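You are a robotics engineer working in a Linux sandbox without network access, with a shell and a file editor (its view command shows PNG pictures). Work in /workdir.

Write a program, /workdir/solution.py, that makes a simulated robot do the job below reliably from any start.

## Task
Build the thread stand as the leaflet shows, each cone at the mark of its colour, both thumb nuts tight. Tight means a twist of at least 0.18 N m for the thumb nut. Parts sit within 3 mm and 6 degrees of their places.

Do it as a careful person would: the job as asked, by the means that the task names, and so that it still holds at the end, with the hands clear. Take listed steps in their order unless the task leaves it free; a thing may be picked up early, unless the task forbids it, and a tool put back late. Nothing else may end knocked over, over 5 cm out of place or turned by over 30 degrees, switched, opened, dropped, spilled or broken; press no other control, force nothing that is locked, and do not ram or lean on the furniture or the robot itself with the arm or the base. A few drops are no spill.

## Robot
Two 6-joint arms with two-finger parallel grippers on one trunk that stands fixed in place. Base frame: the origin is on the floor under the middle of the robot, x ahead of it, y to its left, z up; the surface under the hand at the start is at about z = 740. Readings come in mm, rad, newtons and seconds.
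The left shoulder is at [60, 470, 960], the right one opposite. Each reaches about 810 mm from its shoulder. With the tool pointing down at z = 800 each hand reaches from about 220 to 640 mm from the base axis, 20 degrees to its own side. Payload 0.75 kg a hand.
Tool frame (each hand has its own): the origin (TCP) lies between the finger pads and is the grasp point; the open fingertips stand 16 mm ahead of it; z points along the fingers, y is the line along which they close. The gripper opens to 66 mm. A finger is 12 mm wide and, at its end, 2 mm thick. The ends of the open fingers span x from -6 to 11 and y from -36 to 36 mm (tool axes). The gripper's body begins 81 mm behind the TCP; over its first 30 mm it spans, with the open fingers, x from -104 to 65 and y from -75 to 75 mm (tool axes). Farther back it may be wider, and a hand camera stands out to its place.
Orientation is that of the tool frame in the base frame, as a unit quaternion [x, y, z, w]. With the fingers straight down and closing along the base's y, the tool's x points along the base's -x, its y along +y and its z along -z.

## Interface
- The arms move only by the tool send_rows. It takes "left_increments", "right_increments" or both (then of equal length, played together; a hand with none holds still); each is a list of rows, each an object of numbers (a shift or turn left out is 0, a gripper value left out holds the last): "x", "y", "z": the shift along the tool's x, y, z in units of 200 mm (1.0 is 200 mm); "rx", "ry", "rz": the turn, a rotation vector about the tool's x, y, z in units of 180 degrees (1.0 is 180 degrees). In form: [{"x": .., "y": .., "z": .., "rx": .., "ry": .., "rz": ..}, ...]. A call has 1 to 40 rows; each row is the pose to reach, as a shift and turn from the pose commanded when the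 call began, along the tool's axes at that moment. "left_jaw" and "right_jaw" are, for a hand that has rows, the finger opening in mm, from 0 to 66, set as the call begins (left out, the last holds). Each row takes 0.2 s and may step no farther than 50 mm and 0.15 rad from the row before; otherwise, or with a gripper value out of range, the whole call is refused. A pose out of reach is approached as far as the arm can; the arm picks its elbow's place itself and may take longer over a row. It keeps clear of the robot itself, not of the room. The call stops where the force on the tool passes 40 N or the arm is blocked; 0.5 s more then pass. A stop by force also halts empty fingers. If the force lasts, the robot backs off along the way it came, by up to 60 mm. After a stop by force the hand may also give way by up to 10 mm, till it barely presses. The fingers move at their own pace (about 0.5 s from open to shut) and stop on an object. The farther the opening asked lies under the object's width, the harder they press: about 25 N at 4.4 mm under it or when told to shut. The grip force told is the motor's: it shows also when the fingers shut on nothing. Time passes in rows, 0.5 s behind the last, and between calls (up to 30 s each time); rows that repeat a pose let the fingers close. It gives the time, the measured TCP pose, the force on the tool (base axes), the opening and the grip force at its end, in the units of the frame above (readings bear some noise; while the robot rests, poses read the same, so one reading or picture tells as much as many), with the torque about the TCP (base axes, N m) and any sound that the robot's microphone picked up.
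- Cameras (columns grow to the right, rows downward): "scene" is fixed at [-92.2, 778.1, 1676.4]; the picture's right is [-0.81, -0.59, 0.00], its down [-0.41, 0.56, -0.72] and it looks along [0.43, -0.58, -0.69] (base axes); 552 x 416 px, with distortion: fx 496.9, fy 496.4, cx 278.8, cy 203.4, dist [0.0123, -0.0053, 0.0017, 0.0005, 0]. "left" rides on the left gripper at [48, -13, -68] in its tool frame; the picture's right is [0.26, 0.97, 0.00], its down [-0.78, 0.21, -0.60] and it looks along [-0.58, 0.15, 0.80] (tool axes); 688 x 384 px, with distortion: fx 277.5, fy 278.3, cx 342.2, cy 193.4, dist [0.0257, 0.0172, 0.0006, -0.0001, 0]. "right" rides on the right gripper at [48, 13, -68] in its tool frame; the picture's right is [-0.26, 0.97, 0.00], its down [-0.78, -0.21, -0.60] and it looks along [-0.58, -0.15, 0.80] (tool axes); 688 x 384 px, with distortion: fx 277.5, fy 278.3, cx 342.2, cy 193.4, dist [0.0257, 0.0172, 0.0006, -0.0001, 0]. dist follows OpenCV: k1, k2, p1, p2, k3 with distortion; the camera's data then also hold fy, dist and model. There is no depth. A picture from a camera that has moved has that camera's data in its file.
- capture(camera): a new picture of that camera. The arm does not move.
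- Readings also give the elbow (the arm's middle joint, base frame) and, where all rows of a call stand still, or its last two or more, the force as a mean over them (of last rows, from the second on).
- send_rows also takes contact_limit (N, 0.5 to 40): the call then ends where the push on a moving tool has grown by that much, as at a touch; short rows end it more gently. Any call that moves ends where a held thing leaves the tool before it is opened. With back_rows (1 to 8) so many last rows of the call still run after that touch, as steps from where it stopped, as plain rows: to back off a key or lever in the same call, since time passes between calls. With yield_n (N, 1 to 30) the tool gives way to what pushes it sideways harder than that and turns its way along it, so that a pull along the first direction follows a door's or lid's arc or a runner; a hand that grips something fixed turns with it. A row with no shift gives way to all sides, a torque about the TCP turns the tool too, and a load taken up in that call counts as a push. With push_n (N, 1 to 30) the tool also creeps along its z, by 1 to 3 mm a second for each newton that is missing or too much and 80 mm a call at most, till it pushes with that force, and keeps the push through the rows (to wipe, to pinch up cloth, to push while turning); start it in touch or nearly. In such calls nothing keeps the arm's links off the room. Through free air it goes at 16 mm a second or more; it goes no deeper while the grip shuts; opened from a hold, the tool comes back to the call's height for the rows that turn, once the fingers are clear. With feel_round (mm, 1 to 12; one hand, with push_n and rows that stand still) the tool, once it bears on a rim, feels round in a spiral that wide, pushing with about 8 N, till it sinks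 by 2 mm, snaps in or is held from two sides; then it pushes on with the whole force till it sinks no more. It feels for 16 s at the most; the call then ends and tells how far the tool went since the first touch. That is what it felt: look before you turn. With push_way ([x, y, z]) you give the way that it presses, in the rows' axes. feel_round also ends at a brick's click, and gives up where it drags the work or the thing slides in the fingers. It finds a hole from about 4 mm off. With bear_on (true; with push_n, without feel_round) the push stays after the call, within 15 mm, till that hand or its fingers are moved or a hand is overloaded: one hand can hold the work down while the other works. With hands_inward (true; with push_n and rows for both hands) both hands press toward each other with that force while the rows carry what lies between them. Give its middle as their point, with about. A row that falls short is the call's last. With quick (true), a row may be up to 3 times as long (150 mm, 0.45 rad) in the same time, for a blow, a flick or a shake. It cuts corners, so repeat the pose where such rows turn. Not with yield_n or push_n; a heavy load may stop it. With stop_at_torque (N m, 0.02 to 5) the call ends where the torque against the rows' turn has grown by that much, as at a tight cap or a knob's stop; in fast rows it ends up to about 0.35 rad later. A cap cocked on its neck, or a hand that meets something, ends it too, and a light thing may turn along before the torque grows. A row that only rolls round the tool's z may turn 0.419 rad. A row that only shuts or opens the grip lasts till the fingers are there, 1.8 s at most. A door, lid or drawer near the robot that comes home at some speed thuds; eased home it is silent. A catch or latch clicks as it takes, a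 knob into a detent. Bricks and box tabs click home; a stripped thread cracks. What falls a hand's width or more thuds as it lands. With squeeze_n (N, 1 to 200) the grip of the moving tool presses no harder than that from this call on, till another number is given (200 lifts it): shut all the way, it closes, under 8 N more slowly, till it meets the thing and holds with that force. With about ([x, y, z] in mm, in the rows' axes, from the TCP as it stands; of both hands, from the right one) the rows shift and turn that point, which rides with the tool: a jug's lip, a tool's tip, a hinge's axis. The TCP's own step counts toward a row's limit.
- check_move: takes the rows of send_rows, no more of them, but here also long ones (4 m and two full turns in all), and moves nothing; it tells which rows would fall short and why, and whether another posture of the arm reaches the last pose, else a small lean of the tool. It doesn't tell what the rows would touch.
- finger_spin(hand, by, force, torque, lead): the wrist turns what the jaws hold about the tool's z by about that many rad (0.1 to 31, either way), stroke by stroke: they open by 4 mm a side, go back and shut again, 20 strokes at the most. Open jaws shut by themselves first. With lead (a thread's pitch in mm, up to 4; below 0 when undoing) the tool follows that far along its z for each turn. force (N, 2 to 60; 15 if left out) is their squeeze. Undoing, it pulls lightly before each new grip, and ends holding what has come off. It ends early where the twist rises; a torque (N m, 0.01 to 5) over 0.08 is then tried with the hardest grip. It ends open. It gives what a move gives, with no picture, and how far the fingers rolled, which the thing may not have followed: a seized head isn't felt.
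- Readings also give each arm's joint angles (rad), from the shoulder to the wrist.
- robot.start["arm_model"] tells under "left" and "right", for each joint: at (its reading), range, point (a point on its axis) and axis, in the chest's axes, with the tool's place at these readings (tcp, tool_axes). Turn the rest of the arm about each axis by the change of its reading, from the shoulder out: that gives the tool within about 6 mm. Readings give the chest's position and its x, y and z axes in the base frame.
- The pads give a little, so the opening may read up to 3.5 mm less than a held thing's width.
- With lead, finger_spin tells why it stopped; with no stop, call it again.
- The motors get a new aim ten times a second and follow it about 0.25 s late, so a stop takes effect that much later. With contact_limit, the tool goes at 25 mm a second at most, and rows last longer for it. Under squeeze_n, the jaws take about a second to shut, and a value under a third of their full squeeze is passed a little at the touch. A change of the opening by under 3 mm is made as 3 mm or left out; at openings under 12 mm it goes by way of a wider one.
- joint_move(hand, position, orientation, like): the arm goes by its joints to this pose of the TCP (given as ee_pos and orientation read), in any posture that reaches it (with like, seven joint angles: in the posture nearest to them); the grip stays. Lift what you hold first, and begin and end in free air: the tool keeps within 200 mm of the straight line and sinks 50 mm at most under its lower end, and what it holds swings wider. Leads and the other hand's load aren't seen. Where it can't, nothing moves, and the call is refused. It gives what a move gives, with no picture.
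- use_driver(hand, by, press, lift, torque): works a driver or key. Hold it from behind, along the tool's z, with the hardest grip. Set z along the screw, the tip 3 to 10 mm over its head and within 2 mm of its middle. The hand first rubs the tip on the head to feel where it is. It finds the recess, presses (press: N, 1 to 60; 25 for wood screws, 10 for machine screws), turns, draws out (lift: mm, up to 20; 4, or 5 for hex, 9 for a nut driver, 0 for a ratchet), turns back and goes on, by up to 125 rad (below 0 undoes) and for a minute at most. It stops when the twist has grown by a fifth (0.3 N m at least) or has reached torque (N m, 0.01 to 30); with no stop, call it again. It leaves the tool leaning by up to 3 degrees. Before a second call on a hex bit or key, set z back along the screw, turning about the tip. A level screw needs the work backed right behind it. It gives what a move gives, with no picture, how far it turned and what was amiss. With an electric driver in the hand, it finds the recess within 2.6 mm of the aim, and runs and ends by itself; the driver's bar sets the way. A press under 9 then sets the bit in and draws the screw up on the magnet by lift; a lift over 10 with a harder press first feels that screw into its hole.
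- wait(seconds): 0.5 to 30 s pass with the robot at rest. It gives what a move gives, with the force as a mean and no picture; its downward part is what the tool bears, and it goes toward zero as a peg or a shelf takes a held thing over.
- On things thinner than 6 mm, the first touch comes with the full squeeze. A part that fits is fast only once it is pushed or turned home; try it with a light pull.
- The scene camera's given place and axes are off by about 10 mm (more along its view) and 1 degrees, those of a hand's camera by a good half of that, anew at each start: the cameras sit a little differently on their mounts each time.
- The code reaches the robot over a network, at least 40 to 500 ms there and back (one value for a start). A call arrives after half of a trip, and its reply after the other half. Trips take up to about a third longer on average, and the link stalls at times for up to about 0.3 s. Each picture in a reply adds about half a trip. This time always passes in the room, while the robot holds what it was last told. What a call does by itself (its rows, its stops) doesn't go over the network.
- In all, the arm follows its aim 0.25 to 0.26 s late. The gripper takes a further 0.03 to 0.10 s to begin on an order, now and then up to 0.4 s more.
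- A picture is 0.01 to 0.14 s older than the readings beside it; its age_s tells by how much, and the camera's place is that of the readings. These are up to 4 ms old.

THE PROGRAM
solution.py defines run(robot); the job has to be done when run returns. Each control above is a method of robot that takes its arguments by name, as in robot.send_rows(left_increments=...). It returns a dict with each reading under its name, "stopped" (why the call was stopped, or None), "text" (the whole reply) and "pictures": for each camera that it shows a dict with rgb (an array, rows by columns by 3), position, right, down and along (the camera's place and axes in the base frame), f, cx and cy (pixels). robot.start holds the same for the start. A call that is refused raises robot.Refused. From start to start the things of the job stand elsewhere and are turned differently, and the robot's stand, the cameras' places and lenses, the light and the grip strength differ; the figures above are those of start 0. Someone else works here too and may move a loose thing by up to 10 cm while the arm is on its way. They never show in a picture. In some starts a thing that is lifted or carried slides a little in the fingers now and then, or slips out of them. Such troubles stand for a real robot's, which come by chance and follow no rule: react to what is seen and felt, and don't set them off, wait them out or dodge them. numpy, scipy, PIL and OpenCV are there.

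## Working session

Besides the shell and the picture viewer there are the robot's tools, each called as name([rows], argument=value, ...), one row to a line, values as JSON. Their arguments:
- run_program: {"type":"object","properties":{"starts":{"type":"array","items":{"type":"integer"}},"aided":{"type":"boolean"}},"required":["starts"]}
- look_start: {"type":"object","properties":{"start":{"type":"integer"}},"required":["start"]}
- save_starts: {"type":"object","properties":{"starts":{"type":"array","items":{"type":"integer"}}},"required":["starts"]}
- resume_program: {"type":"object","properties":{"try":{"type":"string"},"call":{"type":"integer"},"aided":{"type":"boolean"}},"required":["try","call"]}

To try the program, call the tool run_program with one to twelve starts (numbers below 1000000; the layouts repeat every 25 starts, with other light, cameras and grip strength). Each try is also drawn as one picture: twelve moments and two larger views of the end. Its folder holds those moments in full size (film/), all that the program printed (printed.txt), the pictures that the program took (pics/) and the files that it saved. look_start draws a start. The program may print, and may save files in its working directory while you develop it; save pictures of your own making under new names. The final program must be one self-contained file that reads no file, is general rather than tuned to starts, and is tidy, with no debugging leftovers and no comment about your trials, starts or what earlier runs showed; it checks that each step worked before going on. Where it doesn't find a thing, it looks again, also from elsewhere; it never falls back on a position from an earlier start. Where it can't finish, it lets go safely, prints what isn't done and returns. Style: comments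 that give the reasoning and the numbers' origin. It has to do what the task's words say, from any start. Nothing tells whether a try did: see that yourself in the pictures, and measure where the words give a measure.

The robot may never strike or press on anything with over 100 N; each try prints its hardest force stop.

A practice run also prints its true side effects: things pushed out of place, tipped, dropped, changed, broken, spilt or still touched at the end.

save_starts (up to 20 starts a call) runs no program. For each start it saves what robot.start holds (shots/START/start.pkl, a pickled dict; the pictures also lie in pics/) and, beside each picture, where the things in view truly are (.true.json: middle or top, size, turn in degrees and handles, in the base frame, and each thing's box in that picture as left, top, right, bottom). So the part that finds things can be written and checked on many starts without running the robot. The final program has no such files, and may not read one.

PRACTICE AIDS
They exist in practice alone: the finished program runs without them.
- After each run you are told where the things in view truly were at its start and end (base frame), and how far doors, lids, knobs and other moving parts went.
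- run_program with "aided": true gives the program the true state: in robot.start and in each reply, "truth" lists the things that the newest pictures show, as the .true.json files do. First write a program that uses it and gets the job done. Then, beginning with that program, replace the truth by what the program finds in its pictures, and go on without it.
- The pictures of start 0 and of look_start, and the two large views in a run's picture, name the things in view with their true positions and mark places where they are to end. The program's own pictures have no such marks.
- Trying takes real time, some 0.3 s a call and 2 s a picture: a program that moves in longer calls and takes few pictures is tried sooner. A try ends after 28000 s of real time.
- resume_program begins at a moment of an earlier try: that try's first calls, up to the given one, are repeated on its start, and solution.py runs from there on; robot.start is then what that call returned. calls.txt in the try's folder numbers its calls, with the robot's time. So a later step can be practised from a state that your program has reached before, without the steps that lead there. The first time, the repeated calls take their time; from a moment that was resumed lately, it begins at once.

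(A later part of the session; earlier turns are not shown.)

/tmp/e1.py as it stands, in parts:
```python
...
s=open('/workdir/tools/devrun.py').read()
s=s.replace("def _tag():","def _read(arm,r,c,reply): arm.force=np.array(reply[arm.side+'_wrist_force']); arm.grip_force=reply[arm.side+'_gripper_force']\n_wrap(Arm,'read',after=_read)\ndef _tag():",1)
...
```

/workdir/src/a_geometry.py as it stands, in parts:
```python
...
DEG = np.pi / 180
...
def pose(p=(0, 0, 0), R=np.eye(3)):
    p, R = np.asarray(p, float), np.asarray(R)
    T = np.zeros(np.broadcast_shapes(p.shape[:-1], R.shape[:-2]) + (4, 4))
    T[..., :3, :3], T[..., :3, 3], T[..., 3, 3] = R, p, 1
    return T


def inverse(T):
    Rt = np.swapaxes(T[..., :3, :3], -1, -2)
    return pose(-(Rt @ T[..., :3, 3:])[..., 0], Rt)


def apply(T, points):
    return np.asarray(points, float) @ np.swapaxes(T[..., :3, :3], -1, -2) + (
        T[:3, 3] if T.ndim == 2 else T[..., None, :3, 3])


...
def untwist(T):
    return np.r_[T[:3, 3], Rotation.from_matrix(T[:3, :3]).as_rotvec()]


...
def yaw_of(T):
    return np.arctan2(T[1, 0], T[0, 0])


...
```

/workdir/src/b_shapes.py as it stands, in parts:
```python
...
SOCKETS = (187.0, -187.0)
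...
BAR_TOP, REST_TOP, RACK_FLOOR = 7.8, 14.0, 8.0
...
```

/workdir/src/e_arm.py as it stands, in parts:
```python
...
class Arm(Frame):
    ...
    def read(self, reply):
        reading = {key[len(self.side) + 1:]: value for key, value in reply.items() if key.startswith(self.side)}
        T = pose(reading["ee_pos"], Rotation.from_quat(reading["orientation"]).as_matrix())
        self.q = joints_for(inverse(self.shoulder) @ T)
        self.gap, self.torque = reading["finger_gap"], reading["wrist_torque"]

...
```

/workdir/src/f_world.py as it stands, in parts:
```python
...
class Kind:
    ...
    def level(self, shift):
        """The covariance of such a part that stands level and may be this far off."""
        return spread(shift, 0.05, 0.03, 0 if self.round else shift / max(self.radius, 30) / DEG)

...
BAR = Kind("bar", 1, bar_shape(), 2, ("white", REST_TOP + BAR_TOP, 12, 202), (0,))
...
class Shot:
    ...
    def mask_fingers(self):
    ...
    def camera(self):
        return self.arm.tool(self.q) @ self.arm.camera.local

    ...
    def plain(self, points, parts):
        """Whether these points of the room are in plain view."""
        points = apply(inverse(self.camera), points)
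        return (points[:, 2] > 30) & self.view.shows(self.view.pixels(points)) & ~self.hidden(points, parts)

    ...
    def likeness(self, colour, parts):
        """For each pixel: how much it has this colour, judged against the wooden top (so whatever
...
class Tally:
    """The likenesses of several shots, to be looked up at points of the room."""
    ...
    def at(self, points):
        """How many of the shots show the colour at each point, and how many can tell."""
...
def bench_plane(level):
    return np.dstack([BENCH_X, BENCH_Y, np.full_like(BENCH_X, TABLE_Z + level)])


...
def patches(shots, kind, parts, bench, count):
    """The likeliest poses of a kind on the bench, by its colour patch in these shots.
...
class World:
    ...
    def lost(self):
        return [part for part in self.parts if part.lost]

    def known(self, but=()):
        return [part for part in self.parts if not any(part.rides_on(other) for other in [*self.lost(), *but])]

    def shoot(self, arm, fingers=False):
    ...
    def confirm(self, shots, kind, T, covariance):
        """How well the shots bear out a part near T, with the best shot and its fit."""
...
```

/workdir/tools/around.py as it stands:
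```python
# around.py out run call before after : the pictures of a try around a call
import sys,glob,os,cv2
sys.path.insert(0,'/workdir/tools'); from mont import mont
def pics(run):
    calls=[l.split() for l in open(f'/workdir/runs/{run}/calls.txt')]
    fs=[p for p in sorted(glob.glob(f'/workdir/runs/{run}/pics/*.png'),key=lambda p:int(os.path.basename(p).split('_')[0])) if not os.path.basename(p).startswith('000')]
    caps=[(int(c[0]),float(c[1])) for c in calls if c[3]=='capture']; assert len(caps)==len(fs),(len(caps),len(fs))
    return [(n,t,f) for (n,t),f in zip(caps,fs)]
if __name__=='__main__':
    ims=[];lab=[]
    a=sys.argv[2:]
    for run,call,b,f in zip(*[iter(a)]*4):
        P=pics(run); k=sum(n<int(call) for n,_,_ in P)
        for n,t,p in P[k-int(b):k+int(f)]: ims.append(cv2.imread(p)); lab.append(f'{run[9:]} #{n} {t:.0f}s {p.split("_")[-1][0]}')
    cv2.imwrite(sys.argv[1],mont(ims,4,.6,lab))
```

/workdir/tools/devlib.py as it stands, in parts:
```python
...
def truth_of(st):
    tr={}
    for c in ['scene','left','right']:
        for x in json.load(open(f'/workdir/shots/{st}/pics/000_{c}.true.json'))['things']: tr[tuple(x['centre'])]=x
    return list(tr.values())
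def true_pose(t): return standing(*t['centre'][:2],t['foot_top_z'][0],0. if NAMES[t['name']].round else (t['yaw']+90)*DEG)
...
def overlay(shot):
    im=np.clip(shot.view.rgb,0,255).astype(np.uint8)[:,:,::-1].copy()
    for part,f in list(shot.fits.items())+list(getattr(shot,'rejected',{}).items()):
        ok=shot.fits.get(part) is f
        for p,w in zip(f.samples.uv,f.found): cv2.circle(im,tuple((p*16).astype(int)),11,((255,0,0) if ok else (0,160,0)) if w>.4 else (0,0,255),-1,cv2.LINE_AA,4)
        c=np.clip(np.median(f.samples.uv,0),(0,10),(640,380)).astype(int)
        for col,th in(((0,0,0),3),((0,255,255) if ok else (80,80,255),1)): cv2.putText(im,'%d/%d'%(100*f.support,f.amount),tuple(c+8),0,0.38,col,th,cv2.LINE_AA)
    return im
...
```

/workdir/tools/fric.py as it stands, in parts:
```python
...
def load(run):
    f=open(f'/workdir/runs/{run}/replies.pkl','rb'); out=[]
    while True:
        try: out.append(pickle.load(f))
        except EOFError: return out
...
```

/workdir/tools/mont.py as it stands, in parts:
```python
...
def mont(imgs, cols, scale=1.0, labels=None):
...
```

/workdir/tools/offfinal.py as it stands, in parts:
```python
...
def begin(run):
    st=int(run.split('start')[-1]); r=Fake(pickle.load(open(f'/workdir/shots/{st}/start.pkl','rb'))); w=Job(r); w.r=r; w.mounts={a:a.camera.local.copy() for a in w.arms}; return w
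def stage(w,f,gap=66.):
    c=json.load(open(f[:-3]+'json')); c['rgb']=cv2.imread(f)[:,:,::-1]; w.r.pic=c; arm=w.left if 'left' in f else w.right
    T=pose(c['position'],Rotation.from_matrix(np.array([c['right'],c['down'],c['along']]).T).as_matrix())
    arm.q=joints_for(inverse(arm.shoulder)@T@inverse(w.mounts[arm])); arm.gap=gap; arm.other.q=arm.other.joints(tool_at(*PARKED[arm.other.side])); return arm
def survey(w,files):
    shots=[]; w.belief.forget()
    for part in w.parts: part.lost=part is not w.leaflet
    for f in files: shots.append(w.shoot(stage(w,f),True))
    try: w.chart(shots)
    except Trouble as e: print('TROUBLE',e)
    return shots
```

```bash
cd /workdir && cat src/c_vision.py; ls shots | tr '\n' ' '
```

```text
# ----------------------------------------------------------------------------
# Fitting a shape's edges to one picture.
# ----------------------------------------------------------------------------

class Samples:
    """Edge samples in a picture: pixel, unit normal into the face seen, look,
    weight, depth, and the pixel's change for a twist of the part (n x 2 x 6)."""

    def __init__(self, uv, normal, look, group, depth, motion):
        self.uv, self.normal, self.look, self.depth, self.motion = uv, normal, look, depth, motion
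        self.across = np.einsum("nij,ni->nj", motion, normal)
        self.group = np.unique(group, return_inverse=True)[1]
        # Samples closer than about 2 px share their noise, and all samples of one
        # edge share its bias (blur, shadow, rounded corners: 0.25 px and 0.2 mm).
        self.count = np.bincount(self.group)[self.group]
        length = np.array([np.ptp(uv[self.group == g], axis=0).max() for g in range(self.group.max() + 1)])
        self.free = np.minimum(self.count, 1 + length[self.group] / 2)
        self.share = np.sqrt(self.free) / self.count    # an edge counts with the root of its length
        self.share[(look == 0).all(1)] *= 0.6           # an edge of either sign is met by chance more often


def sample(image, uv, border):
    """An image's channels at these pixels, interpolated."""
    flat = np.clip(uv, -9, 1e4).reshape(-1, 2).astype(np.float32)
    rows = -(-len(flat) // 1024)        # remap takes at most 32767 a side
    out = cv2.remap(image, np.resize(flat, (rows, 1024, 2)), None, cv2.INTER_LINEAR, borderMode=border)
    return out.reshape(rows * 1024, -1)[:len(flat)].reshape(uv.shape[:-1] + (-1,))


class View:
    """One picture with its lens."""

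    def __init__(self, picture):
        self.rgb = cv2.GaussianBlur(picture["rgb"].astype(np.float32), (0, 0), 0.7)
        self.height, self.width = self.rgb.shape[:2]
        self.focal = np.array([picture["f"], picture.get("fy", picture["f"])])
        self.centre = np.array([picture["cx"], picture["cy"]])
        self.dist = np.asarray(picture.get("dist", np.zeros(5)), float)
        self.clear = np.ones((self.height, self.width), np.uint8)   # 0 where the own fingers are
        # Contrast is judged against the picture's own brightness.
        self.gain = 170.0 / max(np.percentile(self.rgb[::4, ::4].mean(2), 85), 40.0)

    def pixels(self, points):
        """Camera-frame points to pixels, with OpenCV's distortion model."""
        xy = points[..., :2] / np.maximum(points[..., 2:], 1e-3)
        x, y = xy[..., 0], xy[..., 1]
        r = np.minimum(x * x + y * y, 4.0)
        k1, k2, p1, p2, k3 = self.dist
        radial = 1 + r * (k1 + r * (k2 + r * k3))
        return self.centre + self.focal * np.stack([x * radial + 2 * p1 * x * y + p2 * (r + 2 * x * x),
                                                    y * radial + p1 * (r + 2 * y * y) + 2 * p2 * x * y], -1)

    def shows(self, uv, border=3):
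        u, v = np.round(np.clip(uv, -1, 1e4)).astype(int).T
        inside = (u >= border) & (u < self.width - border) & (v >= border) & (v < self.height - border)
        return (inside & (self.clear[np.where(inside, v, 0), np.where(inside, u, 0)] > 0)).T

    def colours(self, uv):
        return sample(self.rgb, uv, cv2.BORDER_REPLICATE)

    def rays(self):
        """Camera-frame directions (n x 3) through the picture, one for 4 x 4 pixels."""
        uv = np.dstack(np.meshgrid(np.arange(1.5, self.width, 4), np.arange(1.5, self.height, 4))).reshape(-1, 2)
        rays = np.insert((uv - self.centre) / self.focal, 2, 1.0, 1)
        for _ in range(5):
            rays[:, :2] -= 0.7 * (self.pixels(rays) - uv) / self.focal
        return rays

    def without(self, rays):
        """A mask that leaves out the fingers and these of the rays, with a margin for blur."""
        hidden = cv2.resize(rays.reshape(self.height // 4, -1).astype(np.uint8), (self.width, self.height))
        return (self.clear * (1 - cv2.dilate(hidden, np.ones((7, 7), np.uint8))))[..., None]

    def samples(self, shape, T, hidden=None):
        """The edges of a shape at pose T (camera frame) that this picture can show."""
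        eye = inverse(T)[:3, 3]
        points, tangent, into, look, group = shape.edges(eye)
        seen = apply(T, points)
        keep = np.flatnonzero(~np.isnan(look[:, 0]) & (seen[:, 2] > 15) & self.shows(self.pixels(seen)))
        keep = keep[~shape.hides(eye, points[keep], -0.4)]
        if hidden is not None and len(keep):
            keep = keep[~hidden(seen[keep])]
        if len(keep) < 6:
            return None
        points, seen, uv = points[keep], seen[keep], self.pixels(seen[keep])
        shift = np.stack([self.pixels(seen + 0.01 * axis) - uv for axis in T[:3, :3].T], -1) / 0.01
        along = unit(np.einsum("nij,nj->ni", shift, tangent[keep]))
        normal = np.c_[-along[:, 1], along[:, 0]]
        normal *= np.where(np.einsum("nij,nj,ni->n", shift, into[keep], normal) < 0, -1, 1)[:, None]
        motion = np.concatenate([shift, np.cross(points[:, None], shift)], -1)
        return Samples(uv, normal, look[keep], group[keep], seen[:, 2], motion)

    def strength(self, step, look):
        """0 to 1: how well a colour step per pixel agrees with an edge's look.
        The cameras' grain alone gives steps of up to about 1.5."""
        step = step * self.gain
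        size = np.where((look == 0).all(-1), np.sqrt((step * step).mean(-1)), (step * look).sum(-1))
        return np.maximum(size - 1.5, 0) / (np.abs(size) + 5), size

    def profiles(self, s, reach, pitch):
        """Edge strength along each sample's normal, from -reach to reach pixels."""
        t = np.arange(-np.ceil(reach / pitch) - 1, np.ceil(reach / pitch) + 2) * pitch
        line = s.uv[:, None] + t[:, None] * s.normal[:, None]
        side = (s.normal[:, ::-1] * (-1, 1))[:, None]
        colour = sum(self.colours(line + k * side) for k in (-1, 0, 1)) / 3
        strength, size = self.strength((colour[:, 2:] - colour[:, :-2]) / (2 * pitch), s.look[:, None])
        return t[1:-1], strength * self.shows(line[:, 1:-1], 1), size

    def slide(self, s, root, prior):
        """The best twist among those that mainly shift the part in the picture."""
        to_shift = s.motion.mean(0) @ root
        reach = np.minimum(3.5 * np.linalg.norm(to_shift, axis=1), 120)
        pitch = max(1.5, np.sqrt(reach.prod()) / 30)
        grid = np.stack(np.meshgrid(*(np.arange(-(r // pitch), r // pitch + 1) * pitch for r in reach)), -1)
        z = grid.reshape(-1, 2) @ np.linalg.pinv(to_shift, 1e-3).T
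        z = z[(z * z).sum(1) < 3.6 ** 2]
        few = np.unique(np.linspace(0, len(s.uv) - 1, 70).astype(int))
        uv = s.uv[few] + np.einsum("nij,hj->hni", s.motion[few] @ root, z)
        width = max(1.5, pitch)
        step = (self.colours(uv + width * s.normal[few]) - self.colours(uv - width * s.normal[few])) / 4
        strength = np.where(self.shows(uv), self.strength(step, s.look[few])[0], 0.2)
        return z[np.argmax(strength @ s.share[few] * len(s.uv) / len(few) - prior * (z * z).sum(1))]

    def shake(self, s, root, start, spread, prior):
        """Cross-entropy search over all six freedoms, on ever sharper edge profiles."""
        across = s.across @ root
        reach = np.clip(3 * np.sqrt(np.einsum("ni,ij,nj->n", across, spread, across)).max(), 4, 45)
        t, strength, _ = self.profiles(s, reach, 1.0)
        strength = strength.astype(np.float32)
        random, mean = np.random.default_rng(0), np.zeros(6)
        for _ in range(8):
            size = np.sqrt(np.einsum("ni,ij,nj->n", across, spread, across).mean())
            if size < 0.5:
                break
            wide = 2 * int(size / 3) + 1
            soft = cv2.blur(cv2.dilate(strength, np.ones((1, wide), np.uint8)), (wide, 1))
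            z = mean + random.standard_normal((700, 6)) @ matrix_root(spread).T
            index = np.clip(np.round(z @ across.T - t[0]), 0, len(t) - 1).astype(int)
            score = soft[np.arange(len(across)), index] @ s.share - prior * ((start + z) ** 2).sum(1)
            best = z[np.argsort(-score)[:25]]
            mean, spread = best.mean(0), 1.3 * np.cov(best.T) + 0.03 * spread
        return start + mean

    def nearest_edges(self, s, reach):
        """For each sample the offset to the likeliest edge near it, and its strength."""
        t, strength, size = self.profiles(s, reach + 1, 0.5)
        peak = (size[:, 1:-1] >= size[:, :-2]) & (size[:, 1:-1] > size[:, 2:])
        score = np.where(peak, strength[:, 1:-1] * np.exp(-2 * (t[1:-1] / reach) ** 2), 0)
        rows, k = np.arange(len(score)), score.argmax(1) + 1
        before, at, after = size[rows, k - 1], size[rows, k], size[rows, k + 1]
        offset = t[k] + np.clip(0.25 * (before - after) / np.minimum(before - 2 * at + after, -1e-6), -0.5, 0.5)
        return offset, strength[rows, k] * (score.max(1) > 0)

    def fit(self, shape, T, covariance, hidden=None):
        """Fits a shape that is expected at T, with this covariance of its twist."""
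        root, prior = matrix_root(covariance), 0.15
        s = self.samples(shape, T, hidden)
        if s is None:
            return None
        z, spread = np.zeros(6), np.eye(6)
        to_shift = s.motion.mean(0) @ root
        rest = np.eye(6) - np.linalg.pinv(to_shift, 1e-3) @ to_shift
        wobble, unslid = (np.sqrt(((s.across @ root @ m) ** 2).sum(1).mean()) for m in (spread, rest))
        if wobble > 2 and wobble > 2.5 * unslid:
            z = self.slide(s, root, prior)
            spread = rest + (np.eye(6) - rest) * (max(1.0, unslid) / wobble) ** 2
            s = self.samples(shape, T @ twist(root @ z), hidden)
        if s is not None and wobble > 0.8:
            z = self.shake(s, root, z, spread, prior)
        for reach in (3.0, 2.2, 2.0):
            s = self.samples(shape, T @ twist(root @ z), hidden)
            if s is None:
                return None
            offset, strength = self.nearest_edges(s, reach)
            noise = 0.2 * s.count / s.free + s.count * (0.25 ** 2 + (0.2 * self.focal[0] / s.depth) ** 2)
            across, step = s.across @ root, np.zeros(6)
            for _ in range(4):
                miss = offset - across @ step
                weight = np.minimum(2 * strength, 1) / (1 + (2.5 * miss / reach) ** 2) ** 2 / noise
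                step = np.linalg.solve(across.T @ (weight[:, None] * across) + np.eye(6),
                                       across.T @ (weight * offset) - z)
            z = z + step
        allowed = np.hypot(1.3, 0.45 * self.focal[0] / s.depth)     # close up, the shapes' own errors show
        found = np.minimum(3 * strength, 1) * np.exp(-(miss / allowed) ** 2)
        return Fit(T @ twist(root @ z), s, weight, offset - across @ step, found)


class Fit:
    """pose: in the camera frame.  information, pull: the normal equations of a twist
    from it.  support: the share of the edges found.  amount: how much edge was in view.
    merit: by how much the edges found outweigh those missed."""

    def __init__(self, T, samples, weight, miss, found):
        self.pose = T
        self.information = samples.across.T @ (weight[:, None] * samples.across)
        self.pull = samples.across.T @ (weight * miss)
        self.amount = samples.share.sum()
        self.support = found @ samples.share / self.amount
        self.merit = (self.support - 0.5) * self.amount

    def pull_from(self, T):
        return self.pull + self.information @ untwist(inverse(T) @ self.pose)

    def evidence(self, T, covariance):
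        """The log likelihood of the edges found, were the part at T with this covariance."""
        pull, widening = self.pull_from(T), np.eye(6) + self.information @ covariance
        return (pull @ covariance @ np.linalg.solve(widening, pull) - np.linalg.slogdet(widening)[1]) / 2


def matrix_root(covariance):
    values, vectors = np.linalg.eigh(covariance)
    return vectors * np.sqrt(np.maximum(values, 1e-14))
0 1 10 11 12 13 14 15 16 17 18 19 2 3 4 5 6 7 76 8 9 
```

save_starts(starts=[20,21,22,23,24,53,54,55,56,57,58,59])

```text
shots/20: start.pkl, pics/000_scene.true.json, pics/000_right.true.json, pics/000_left.true.json
shots/21: start.pkl, pics/000_scene.true.json, pics/000_right.true.json, pics/000_left.true.json
shots/22: start.pkl, pics/000_scene.true.json, pics/000_right.true.json, pics/000_left.true.json
shots/23: start.pkl, pics/000_scene.true.json, pics/000_right.true.json, pics/000_left.true.json
shots/24: start.pkl, pics/000_scene.true.json, pics/000_right.true.json, pics/000_left.true.json
shots/53: start.pkl, pics/000_scene.true.json, pics/000_right.true.json, pics/000_left.true.json
shots/54: start.pkl, pics/000_scene.true.json, pics/000_right.true.json, pics/000_left.true.json
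shots/55: start.pkl, pics/000_scene.true.json, pics/000_right.true.json, pics/000_left.true.json
shots/56: start.pkl, pics/000_scene.true.json, pics/000_right.true.json, pics/000_left.true.json
shots/57: start.pkl, pics/000_scene.true.json, pics/000_right.true.json, pics/000_left.true.json
shots/58: start.pkl, pics/000_scene.true.json, pics/000_right.true.json, pics/000_left.true.json
shots/59: start.pkl, pics/000_scene.true.json, pics/000_right.true.json, pics/000_left.true.json
```

save_starts(starts=[60,61,62,63,64,65,66,67,68,69,75])

```text
shots/60: start.pkl, pics/000_scene.true.json, pics/000_right.true.json, pics/000_left.true.json
shots/61: start.pkl, pics/000_scene.true.json, pics/000_right.true.json, pics/000_left.true.json
shots/62: start.pkl, pics/000_scene.true.json, pics/000_right.true.json, pics/000_left.true.json
shots/63: start.pkl, pics/000_scene.true.json, pics/000_right.true.json, pics/000_left.true.json
shots/64: start.pkl, pics/000_scene.true.json, pics/000_right.true.json, pics/000_left.true.json
shots/65: start.pkl, pics/000_scene.true.json, pics/000_right.true.json, pics/000_left.true.json
shots/66: start.pkl, pics/000_scene.true.json, pics/000_right.true.json, pics/000_left.true.json
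shots/67: start.pkl, pics/000_scene.true.json, pics/000_right.true.json, pics/000_left.true.json
shots/68: start.pkl, pics/000_scene.true.json, pics/000_right.true.json, pics/000_left.true.json
shots/69: start.pkl, pics/000_scene.true.json, pics/000_right.true.json, pics/000_left.true.json
shots/75: start.pkl, pics/000_scene.true.json, pics/000_right.true.json, pics/000_left.true.json
```

```bash
cd /workdir && cat > tools/offsurv24.py <<'E'
exec(open('/workdir/tools/offfinal.py').read())
for st in map(int,sys.argv[1:]):
    run=os.path.basename(sorted(glob.glob(f'/workdir/runs/0[23][06]_start{st}'))[-1]); P=pics(run); w=begin(run); t=time.time()
    second=st in(22,76)
    sh=survey(w,[p[2] for p in P[:8]])
    if second: sh=survey(w,[p[2] for p in P[8:16]])
    b=w.bar; tr=[true_pose(x) for x in truth_of(st) if x['name']=='thread guide bar'][0]
    T=tr if b.lost else b.pose
    ends=apply(T,[(0,y,BAR_TOP) for y in SOCKETS]); others=w.known([b])
    print(st,'lost',[p.kind.name for p in w.lost()],'bar err',(b.pose-tr)[:2,3].round(),'ends plain',sum(s.plain(ends,others)*1 for s in sh),'fits',' '.join('%d/%d'%(100*s.fits[b].support,s.fits[b].amount) for s in sh if b in s.fits),'%.0fs'%(time.time()-t),flush=True)
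E
export OMP_NUM_THREADS=1; python tools/offsurv24.py 20 21 22 23 24 53 54 55 56 57 58 59 > /tmp/a.txt & python tools/offsurv24.py 60 61 62 63 64 65 66 67 68 69 75 76 > /tmp/b.txt; wait; cat /tmp/a.txt /tmp/b.txt
```

```text
20 lost [] bar err [ 1. -7.] ends plain [4 2] fits 94/23 90/44 88/17 93/50 87/36 18s
21 lost [] bar err [-2.  2.] ends plain [4 2] fits 93/25 85/34 98/28 91/51 80/25 18s
TROUBLE the left camera does not show the foot
22 lost [] bar err [-5.  1.] ends plain [2 2] fits 96/37 90/51 92/46 23s
23 lost [] bar err [ 1. -1.] ends plain [4 2] fits 98/19 91/44 91/25 94/51 88/37 19s
24 lost [] bar err [ 3. -4.] ends plain [2 2] fits 95/24 92/38 99/13 88/41 84/28 17s
53 lost [] bar err [ 2. -2.] ends plain [2 2] fits 95/32 90/6 88/45 85/25 94/42 97/23 17s
54 lost [] bar err [-0.  3.] ends plain [4 2] fits 98/10 87/36 88/17 94/51 89/38 19s
55 lost [] bar err [ 2. -3.] ends plain [4 2] fits 90/33 83/36 97/23 89/51 83/37 20s
56 lost [] bar err [-1. -1.] ends plain [2 2] fits 97/18 90/23 99/13 86/41 77/28 18s
57 lost [] bar err [-4.  0.] ends plain [3 2] fits 90/41 80/20 98/34 86/42 83/28 17s
58 lost [] bar err [6. 4.] ends plain [3 2] fits 92/18 58/13 96/20 92/51 90/44 17s
59 lost [] bar err [ 1. -4.] ends plain [3 2] fits 92/32 87/44 97/29 89/42 82/28 17s
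60 lost [] bar err [-7.  0.] ends plain [4 2] fits 99/12 89/25 96/21 91/51 83/36 17s
61 lost [] bar err [ 4. -6.] ends plain [4 2] fits 90/33 86/44 98/22 88/51 82/37 18s
62 lost [] bar err [-6.  2.] ends plain [4 2] fits 98/17 86/27 97/18 91/51 82/35 19s
63 lost [] bar err [ 2. -5.] ends plain [2 2] fits 94/19 92/36 92/15 92/34 90/27 18s
64 lost [] bar err [-5.  0.] ends plain [4 2] fits 95/24 91/40 96/22 92/51 85/37 18s
65 lost [] bar err [-1. -2.] ends plain [3 2] fits 95/26 89/45 90/27 93/47 91/29 16s
66 lost [] bar err [-3. -1.] ends plain [3 2] fits 95/23 92/25 92/52 90/37 18s
67 lost [] bar err [-6.  4.] ends plain [4 2] fits 96/24 90/44 91/25 94/51 89/36 19s
68 lost [] bar err [ 6. -5.] ends plain [3 3] fits 93/34 90/54 92/34 93/46 94/28 19s
69 lost [] bar err [-3. -2.] ends plain [4 3] fits 94/38 93/51 98/17 90/51 81/37 18s
75 lost [] bar err [ 3. -1.] ends plain [4 2] fits 91/24 83/37 96/22 92/51 87/37 17s
TROUBLE the right camera does not show the foot
76 lost ['cone', 'bar', 'bar rest'] bar err [-316. -116.] ends plain [2 2] fits  24s
```

```bash
cd /workdir && cat > /tmp/r76.py <<'E'
exec(open('/workdir/tools/offfinal.py').read())
P=pics('030_start76'); w=begin('030_start76')
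s1=survey(w,[p[2] for p in P[:8]])
sh=survey(w,[p[2] for p in P[8:16]])
tr=[true_pose(x) for x in truth_of(76) if x['name']=='thread guide bar'][0]
print('true',tr[:3,3],yaw_of(tr)/DEG)
for T in patches(sh,BAR,w.known(),w.leaflet.pose,5)+[tr]:
    c=w.confirm(sh,BAR,T,BAR.level(5)); print(T[:3,3].round(),round(yaw_of(T)/DEG,1),round(c[0],2),c[2] and round(c[2].amount))
total,views=Tally({s:s.likeness('white',w.known()) for s in sh}).at(bench_plane(22))
ims=[cv2.resize((np.dstack([total/np.maximum(views,1)]*2+[np.minimum(views,3)/3])*255).astype(np.uint8)[::-1,::-1],(688,384))]
for s in [sh[0],sh[3],sh[5],s1[0],s1[3],s1[5],s1[7]]:
    L=s.likeness('white',[]); ims+= [np.clip(s.view.rgb,0,255).astype(np.uint8)[:,:,::-1].copy(),(np.dstack([L[...,0]]*3)*255).astype(np.uint8)]
cv2.imwrite('v/a.png',mont(ims,4,.6,['']*len(ims)))
E
OMP_NUM_THREADS=1 python /tmp/r76.py
```

```text
TROUBLE the right camera does not show the foot
true [316. 116. 754.] 12.0
[596. 563. 754.] 0.0 0.31 30
[596. 479. 754.] 0.0 0.28 36
[596. 539. 754.] 0.0 0.31 41
[596. 503. 754.] 0.0 0.28 30
[764. 647. 754.] -4.5 0.24 16
[316. 116. 754.] 12.0 0.53 31
```

View /workdir/v/a.png

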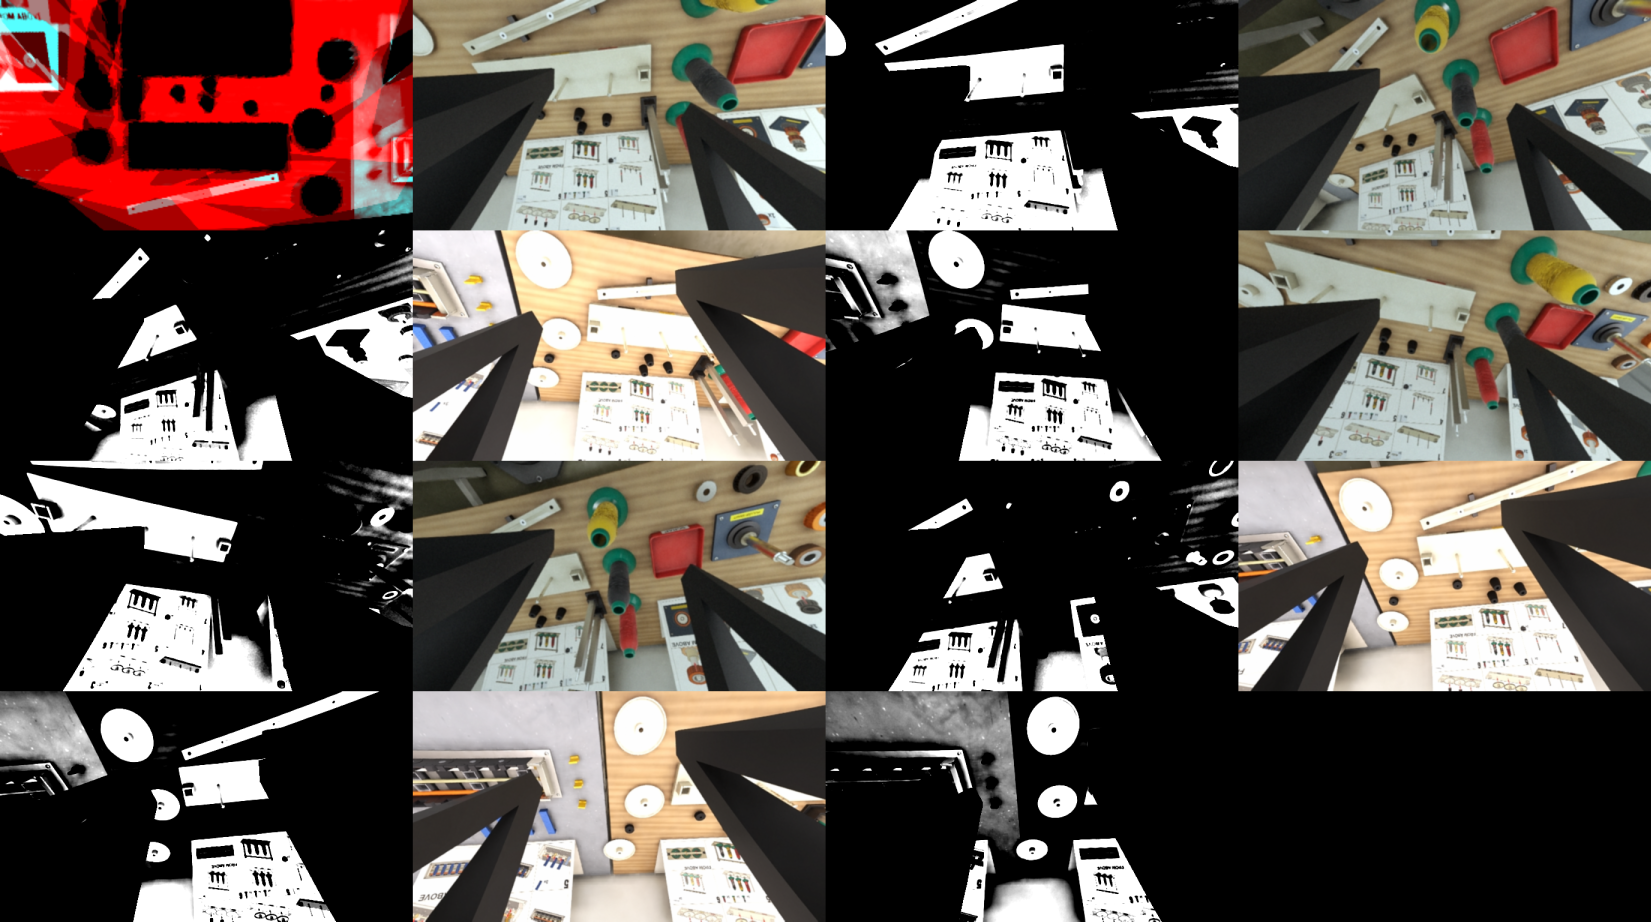

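```bash
cd /workdir && cat > /tmp/r76.py <<'E'
exec(open('/workdir/tools/offfinal.py').read())
P=pics('030_start76'); w=begin('030_start76')
s1=survey(w,[p[2] for p in P[:8]])
sh=survey(w,[p[2] for p in P[8:16]])
tr=[true_pose(x) for x in truth_of(76) if x['name']=='thread guide bar'][0]
for T in patches(sh,BAR,w.known(),w.leaflet.pose,16):
    c=w.confirm(sh,BAR,T,BAR.level(5)); print(T[:3,3].round(),round(yaw_of(T)/DEG,1),round(c[0],2),c[2] and round(c[2].amount))
print('leaflet',w.leaflet.pose[:3,3],yaw_of(w.leaflet.pose)/DEG)
ims=[]
for s in sh:
    total,views=Tally({s:s.likeness('white',w.known())}).at(bench_plane(22))
    ims.append(cv2.resize((np.dstack([total,total,np.minimum(views,1)*.5+total*.5])*255).astype(np.uint8)[::-1,::-1],(688,384)))
    ims.append(overlay(s))
cv2.imwrite('v/a.png',mont(ims,4,.6,['']*len(ims)))
E
OMP_NUM_THREADS=1 python /tmp/r76.py
```

```text
TROUBLE the right camera does not show the foot
[596. 563. 754.] 0.0 0.31 30
[596. 479. 754.] 0.0 0.28 36
[596. 539. 754.] 0.0 0.31 41
[596. 503. 754.] 0.0 0.28 30
[764. 647. 754.] -4.5 0.24 16
[311. 119. 754.] 12.0 0.52 31
[596. 455. 754.] 0.0 0.24 14
[317.  95. 754.] 12.0 0.51 31
[305. 143. 754.] 12.0 0.24 25
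[764. 623. 754.] -6.0 0.26 21
[323.  65. 754.] 12.0 0.24 18
[329.  38. 754.] 12.0 0.27 37
[299. 164. 754.] 13.5 0.18 29
[596. 431. 754.] 0.0 0.24 35
[335.  14. 754.] 13.5 0.31 41
[764. 599. 754.] -6.0 0.3 31
leaflet [647.73 103.66 740.  ] 0.5015019736325798
```

View /workdir/v/a.png

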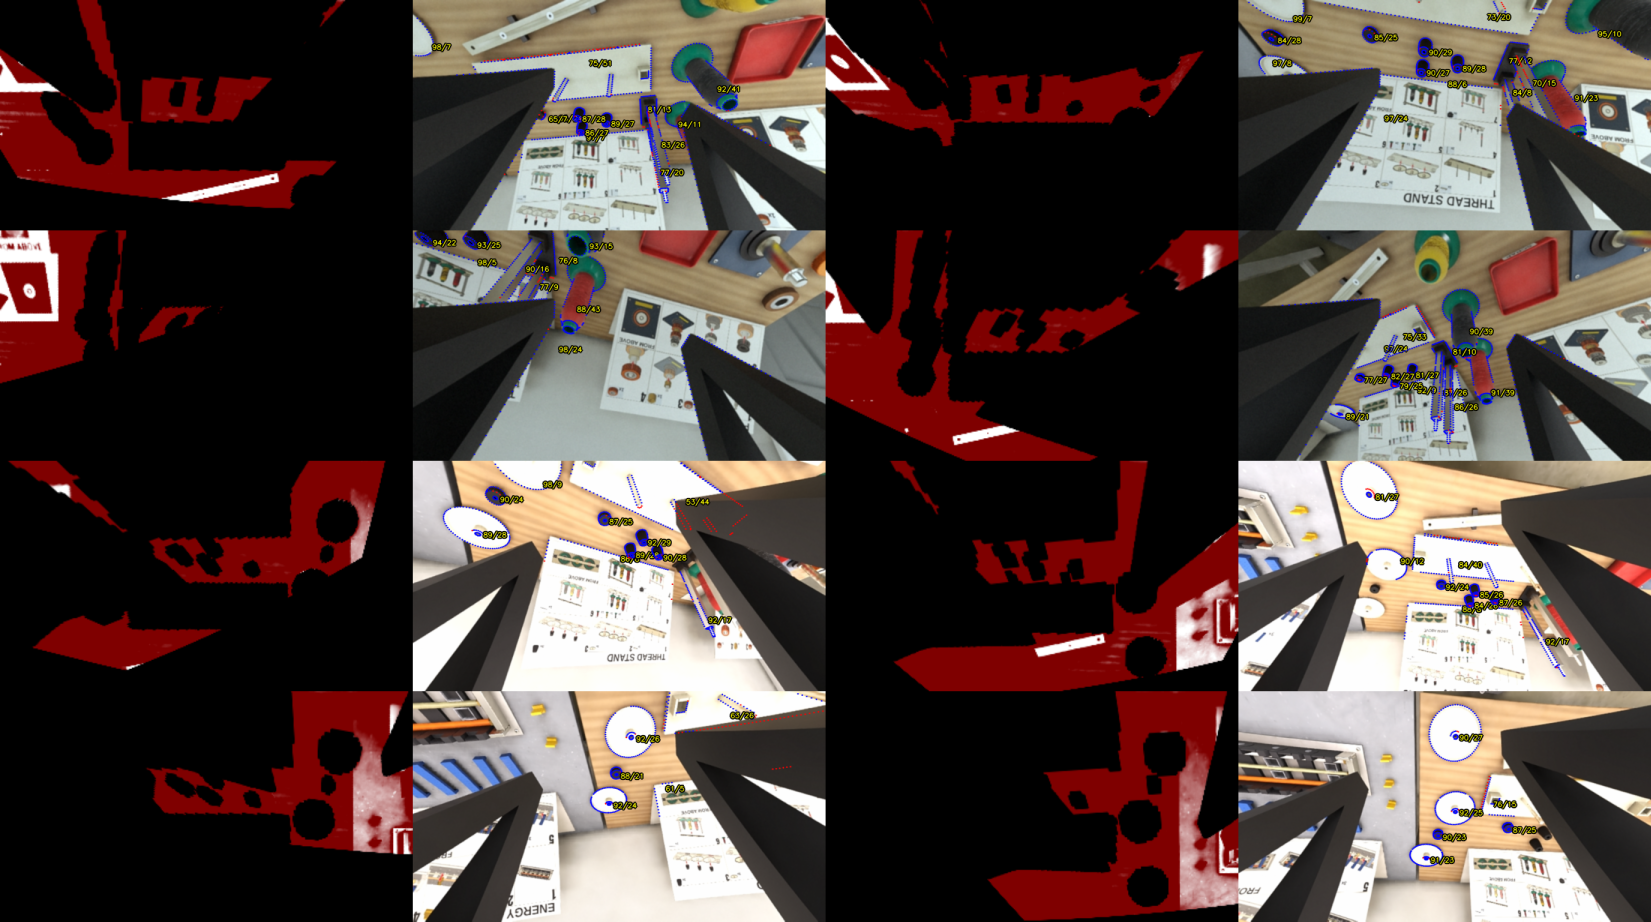

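```bash
cd /workdir && cat > /tmp/lens.py <<'E'
exec(open('/workdir/tools/offfinal.py').read())
ims=[];lab=[]
rows=[]
for d in sorted(glob.glob('/workdir/shots/*'),key=lambda d:int(d.split('/')[-1])):
    st=int(d.split('/')[-1]); s=pickle.load(open(d+'/start.pkl','rb'))
    for side in('left','right'):
        p=s['pictures'][side]; k1,k2=p['dist'][:2]; rows.append((1+4*(k1+4*k2),st,side,round(p['f']),k1,k2,p['dist'][4],1+2*(k1+2*k2)))
for r in sorted(rows)[:14]+sorted(rows)[-4:]: print(np.round(r[0],2),*r[1:7],round(r[7],2))
for _,st,side,*_ in sorted(rows)[:8]:
    w=begin(f'x_start{st}'); a=getattr(w,side); w.r.pic=w.r.start['pictures'][side]; s=w.shoot(a,True)
    im=np.clip(s.view.rgb*1.6,0,255).astype(np.uint8)[:,:,::-1].copy(); im[s.view.clear==0,2]=200; ims.append(im); lab.append(f'{st} {side}')
cv2.imwrite('v/a.png',mont(ims,4,.6,lab))
E
OMP_NUM_THREADS=1 python /tmp/lens.py
```

```text
1.38 0 left 278 0.0257 0.0172 0.0 1.12
1.38 0 right 278 0.0257 0.0172 0.0 1.12
1.38 1 left 278 0.0257 0.0172 0.0 1.12
1.38 1 right 278 0.0257 0.0172 0.0 1.12
1.38 2 left 278 0.0257 0.0172 0.0 1.12
1.38 2 right 278 0.0257 0.0172 0.0 1.12
1.38 3 left 278 0.0257 0.0172 0.0 1.12
1.38 3 right 278 0.0257 0.0172 0.0 1.12
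1.38 4 left 278 0.0257 0.0172 0.0 1.12
1.38 4 right 278 0.0257 0.0172 0.0 1.12
1.38 5 left 278 0.0257 0.0172 0.0 1.12
1.38 5 right 278 0.0257 0.0172 0.0 1.12
1.38 6 left 278 0.0257 0.0172 0.0 1.12
1.38 6 right 278 0.0257 0.0172 0.0 1.12
1.38 75 left 278 0.0257 0.0172 0.0 1.12
1.38 75 right 278 0.0257 0.0172 0.0 1.12
1.38 76 left 278 0.0257 0.0172 0.0 1.12
1.38 76 right 278 0.0257 0.0172 0.0 1.12
```

View /workdir/v/a.png

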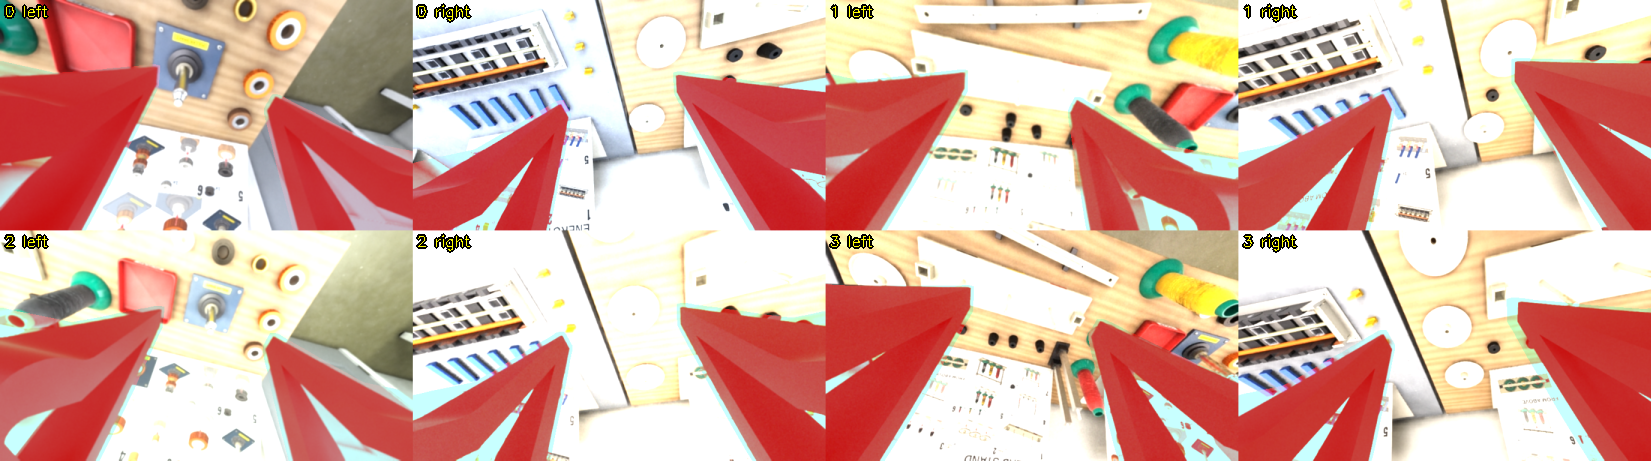

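```bash
cd /workdir && cat > /tmp/lens.py <<'E'
exec(open('/workdir/tools/offfinal.py').read())
ims=[];lab=[]
for run,ks in(('030_start76',(4,5,6,7)),('026_start22',(0,1,2,3))):
    P=pics(run); w=begin(run); sh=[]
    for k in range(8):
        a=stage(w,P[k][2]); s=w.shoot(a,True); sh.append(s)
        f=s.fits.get(a); print(run,k,a.side,f and (round(f.support,2),round(f.amount)),(untwist(inverse(w.mounts[a])@a.camera.local)/[1,1,1,DEG,DEG,DEG]).round(1))
    for k in ks:
        s=sh[k]; s.mask_fingers(); im=overlay(s); im[s.view.clear==0,1]=120; ims.append(im); lab.append(f'{run} {k}')
cv2.imwrite('v/a.png',mont(ims[:2]+ims[4:6],2,1.1,lab[:2]+lab[4:6]))
E
OMP_NUM_THREADS=1 python /tmp/lens.py; grep -n "camera" src/e_arm.py src/d_belief.py
```

```text
030_start76 0 left (np.float64(0.91), 24) [-0.6 -1.8 12.5  0.1 -0.  -0.1]
030_start76 1 left (np.float64(0.97), 24) [-0.6 -2.2 13.1  0.  -0.  -0.2]
030_start76 2 left (np.float64(0.99), 24) [-0.6 -2.4 13.3 -0.  -0.  -0.2]
030_start76 3 left (np.float64(0.98), 24) [-0.6 -2.4 13.4 -0.  -0.1 -0.3]
030_start76 4 right None [0. 0. 0. 0. 0. 0.]
030_start76 5 right None [0. 0. 0. 0. 0. 0.]
030_start76 6 right None [0. 0. 0. 0. 0. 0.]
030_start76 7 right None [0. 0. 0. 0. 0. 0.]
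026_start22 0 left (np.float64(0.96), 25) [  3.5   2.6 -11.9  -0.2   0.3  -0.2]
026_start22 1 left (np.float64(0.95), 25) [  3.4   2.8 -12.4  -0.2   0.3  -0.2]
026_start22 2 left (np.float64(0.97), 25) [  3.3   2.9 -12.6  -0.2   0.4  -0.3]
026_start22 3 left (np.float64(0.98), 25) [  3.3   2.9 -12.7  -0.3   0.4  -0.3]
026_start22 4 right (np.float64(0.9), 25) [ 1.5  2.6 -2.  -0.1  0.   0.1]
026_start22 5 right (np.float64(0.97), 25) [ 1.6  2.7 -2.1 -0.2 -0.   0.1]
026_start22 6 right (np.float64(0.93), 25) [ 1.7  2.8 -2.1 -0.2 -0.1  0.1]
026_start22 7 right (np.float64(1.0), 25) [ 1.8  2.8 -2.2 -0.2 -0.1  0.1]
src/e_arm.py:10:# joints' zeros and the camera's mount are known.  Their spreads follow the task's
src/e_arm.py:40:        self.camera = Frame(belief, self, mount, MOUNT_SPREAD)
```

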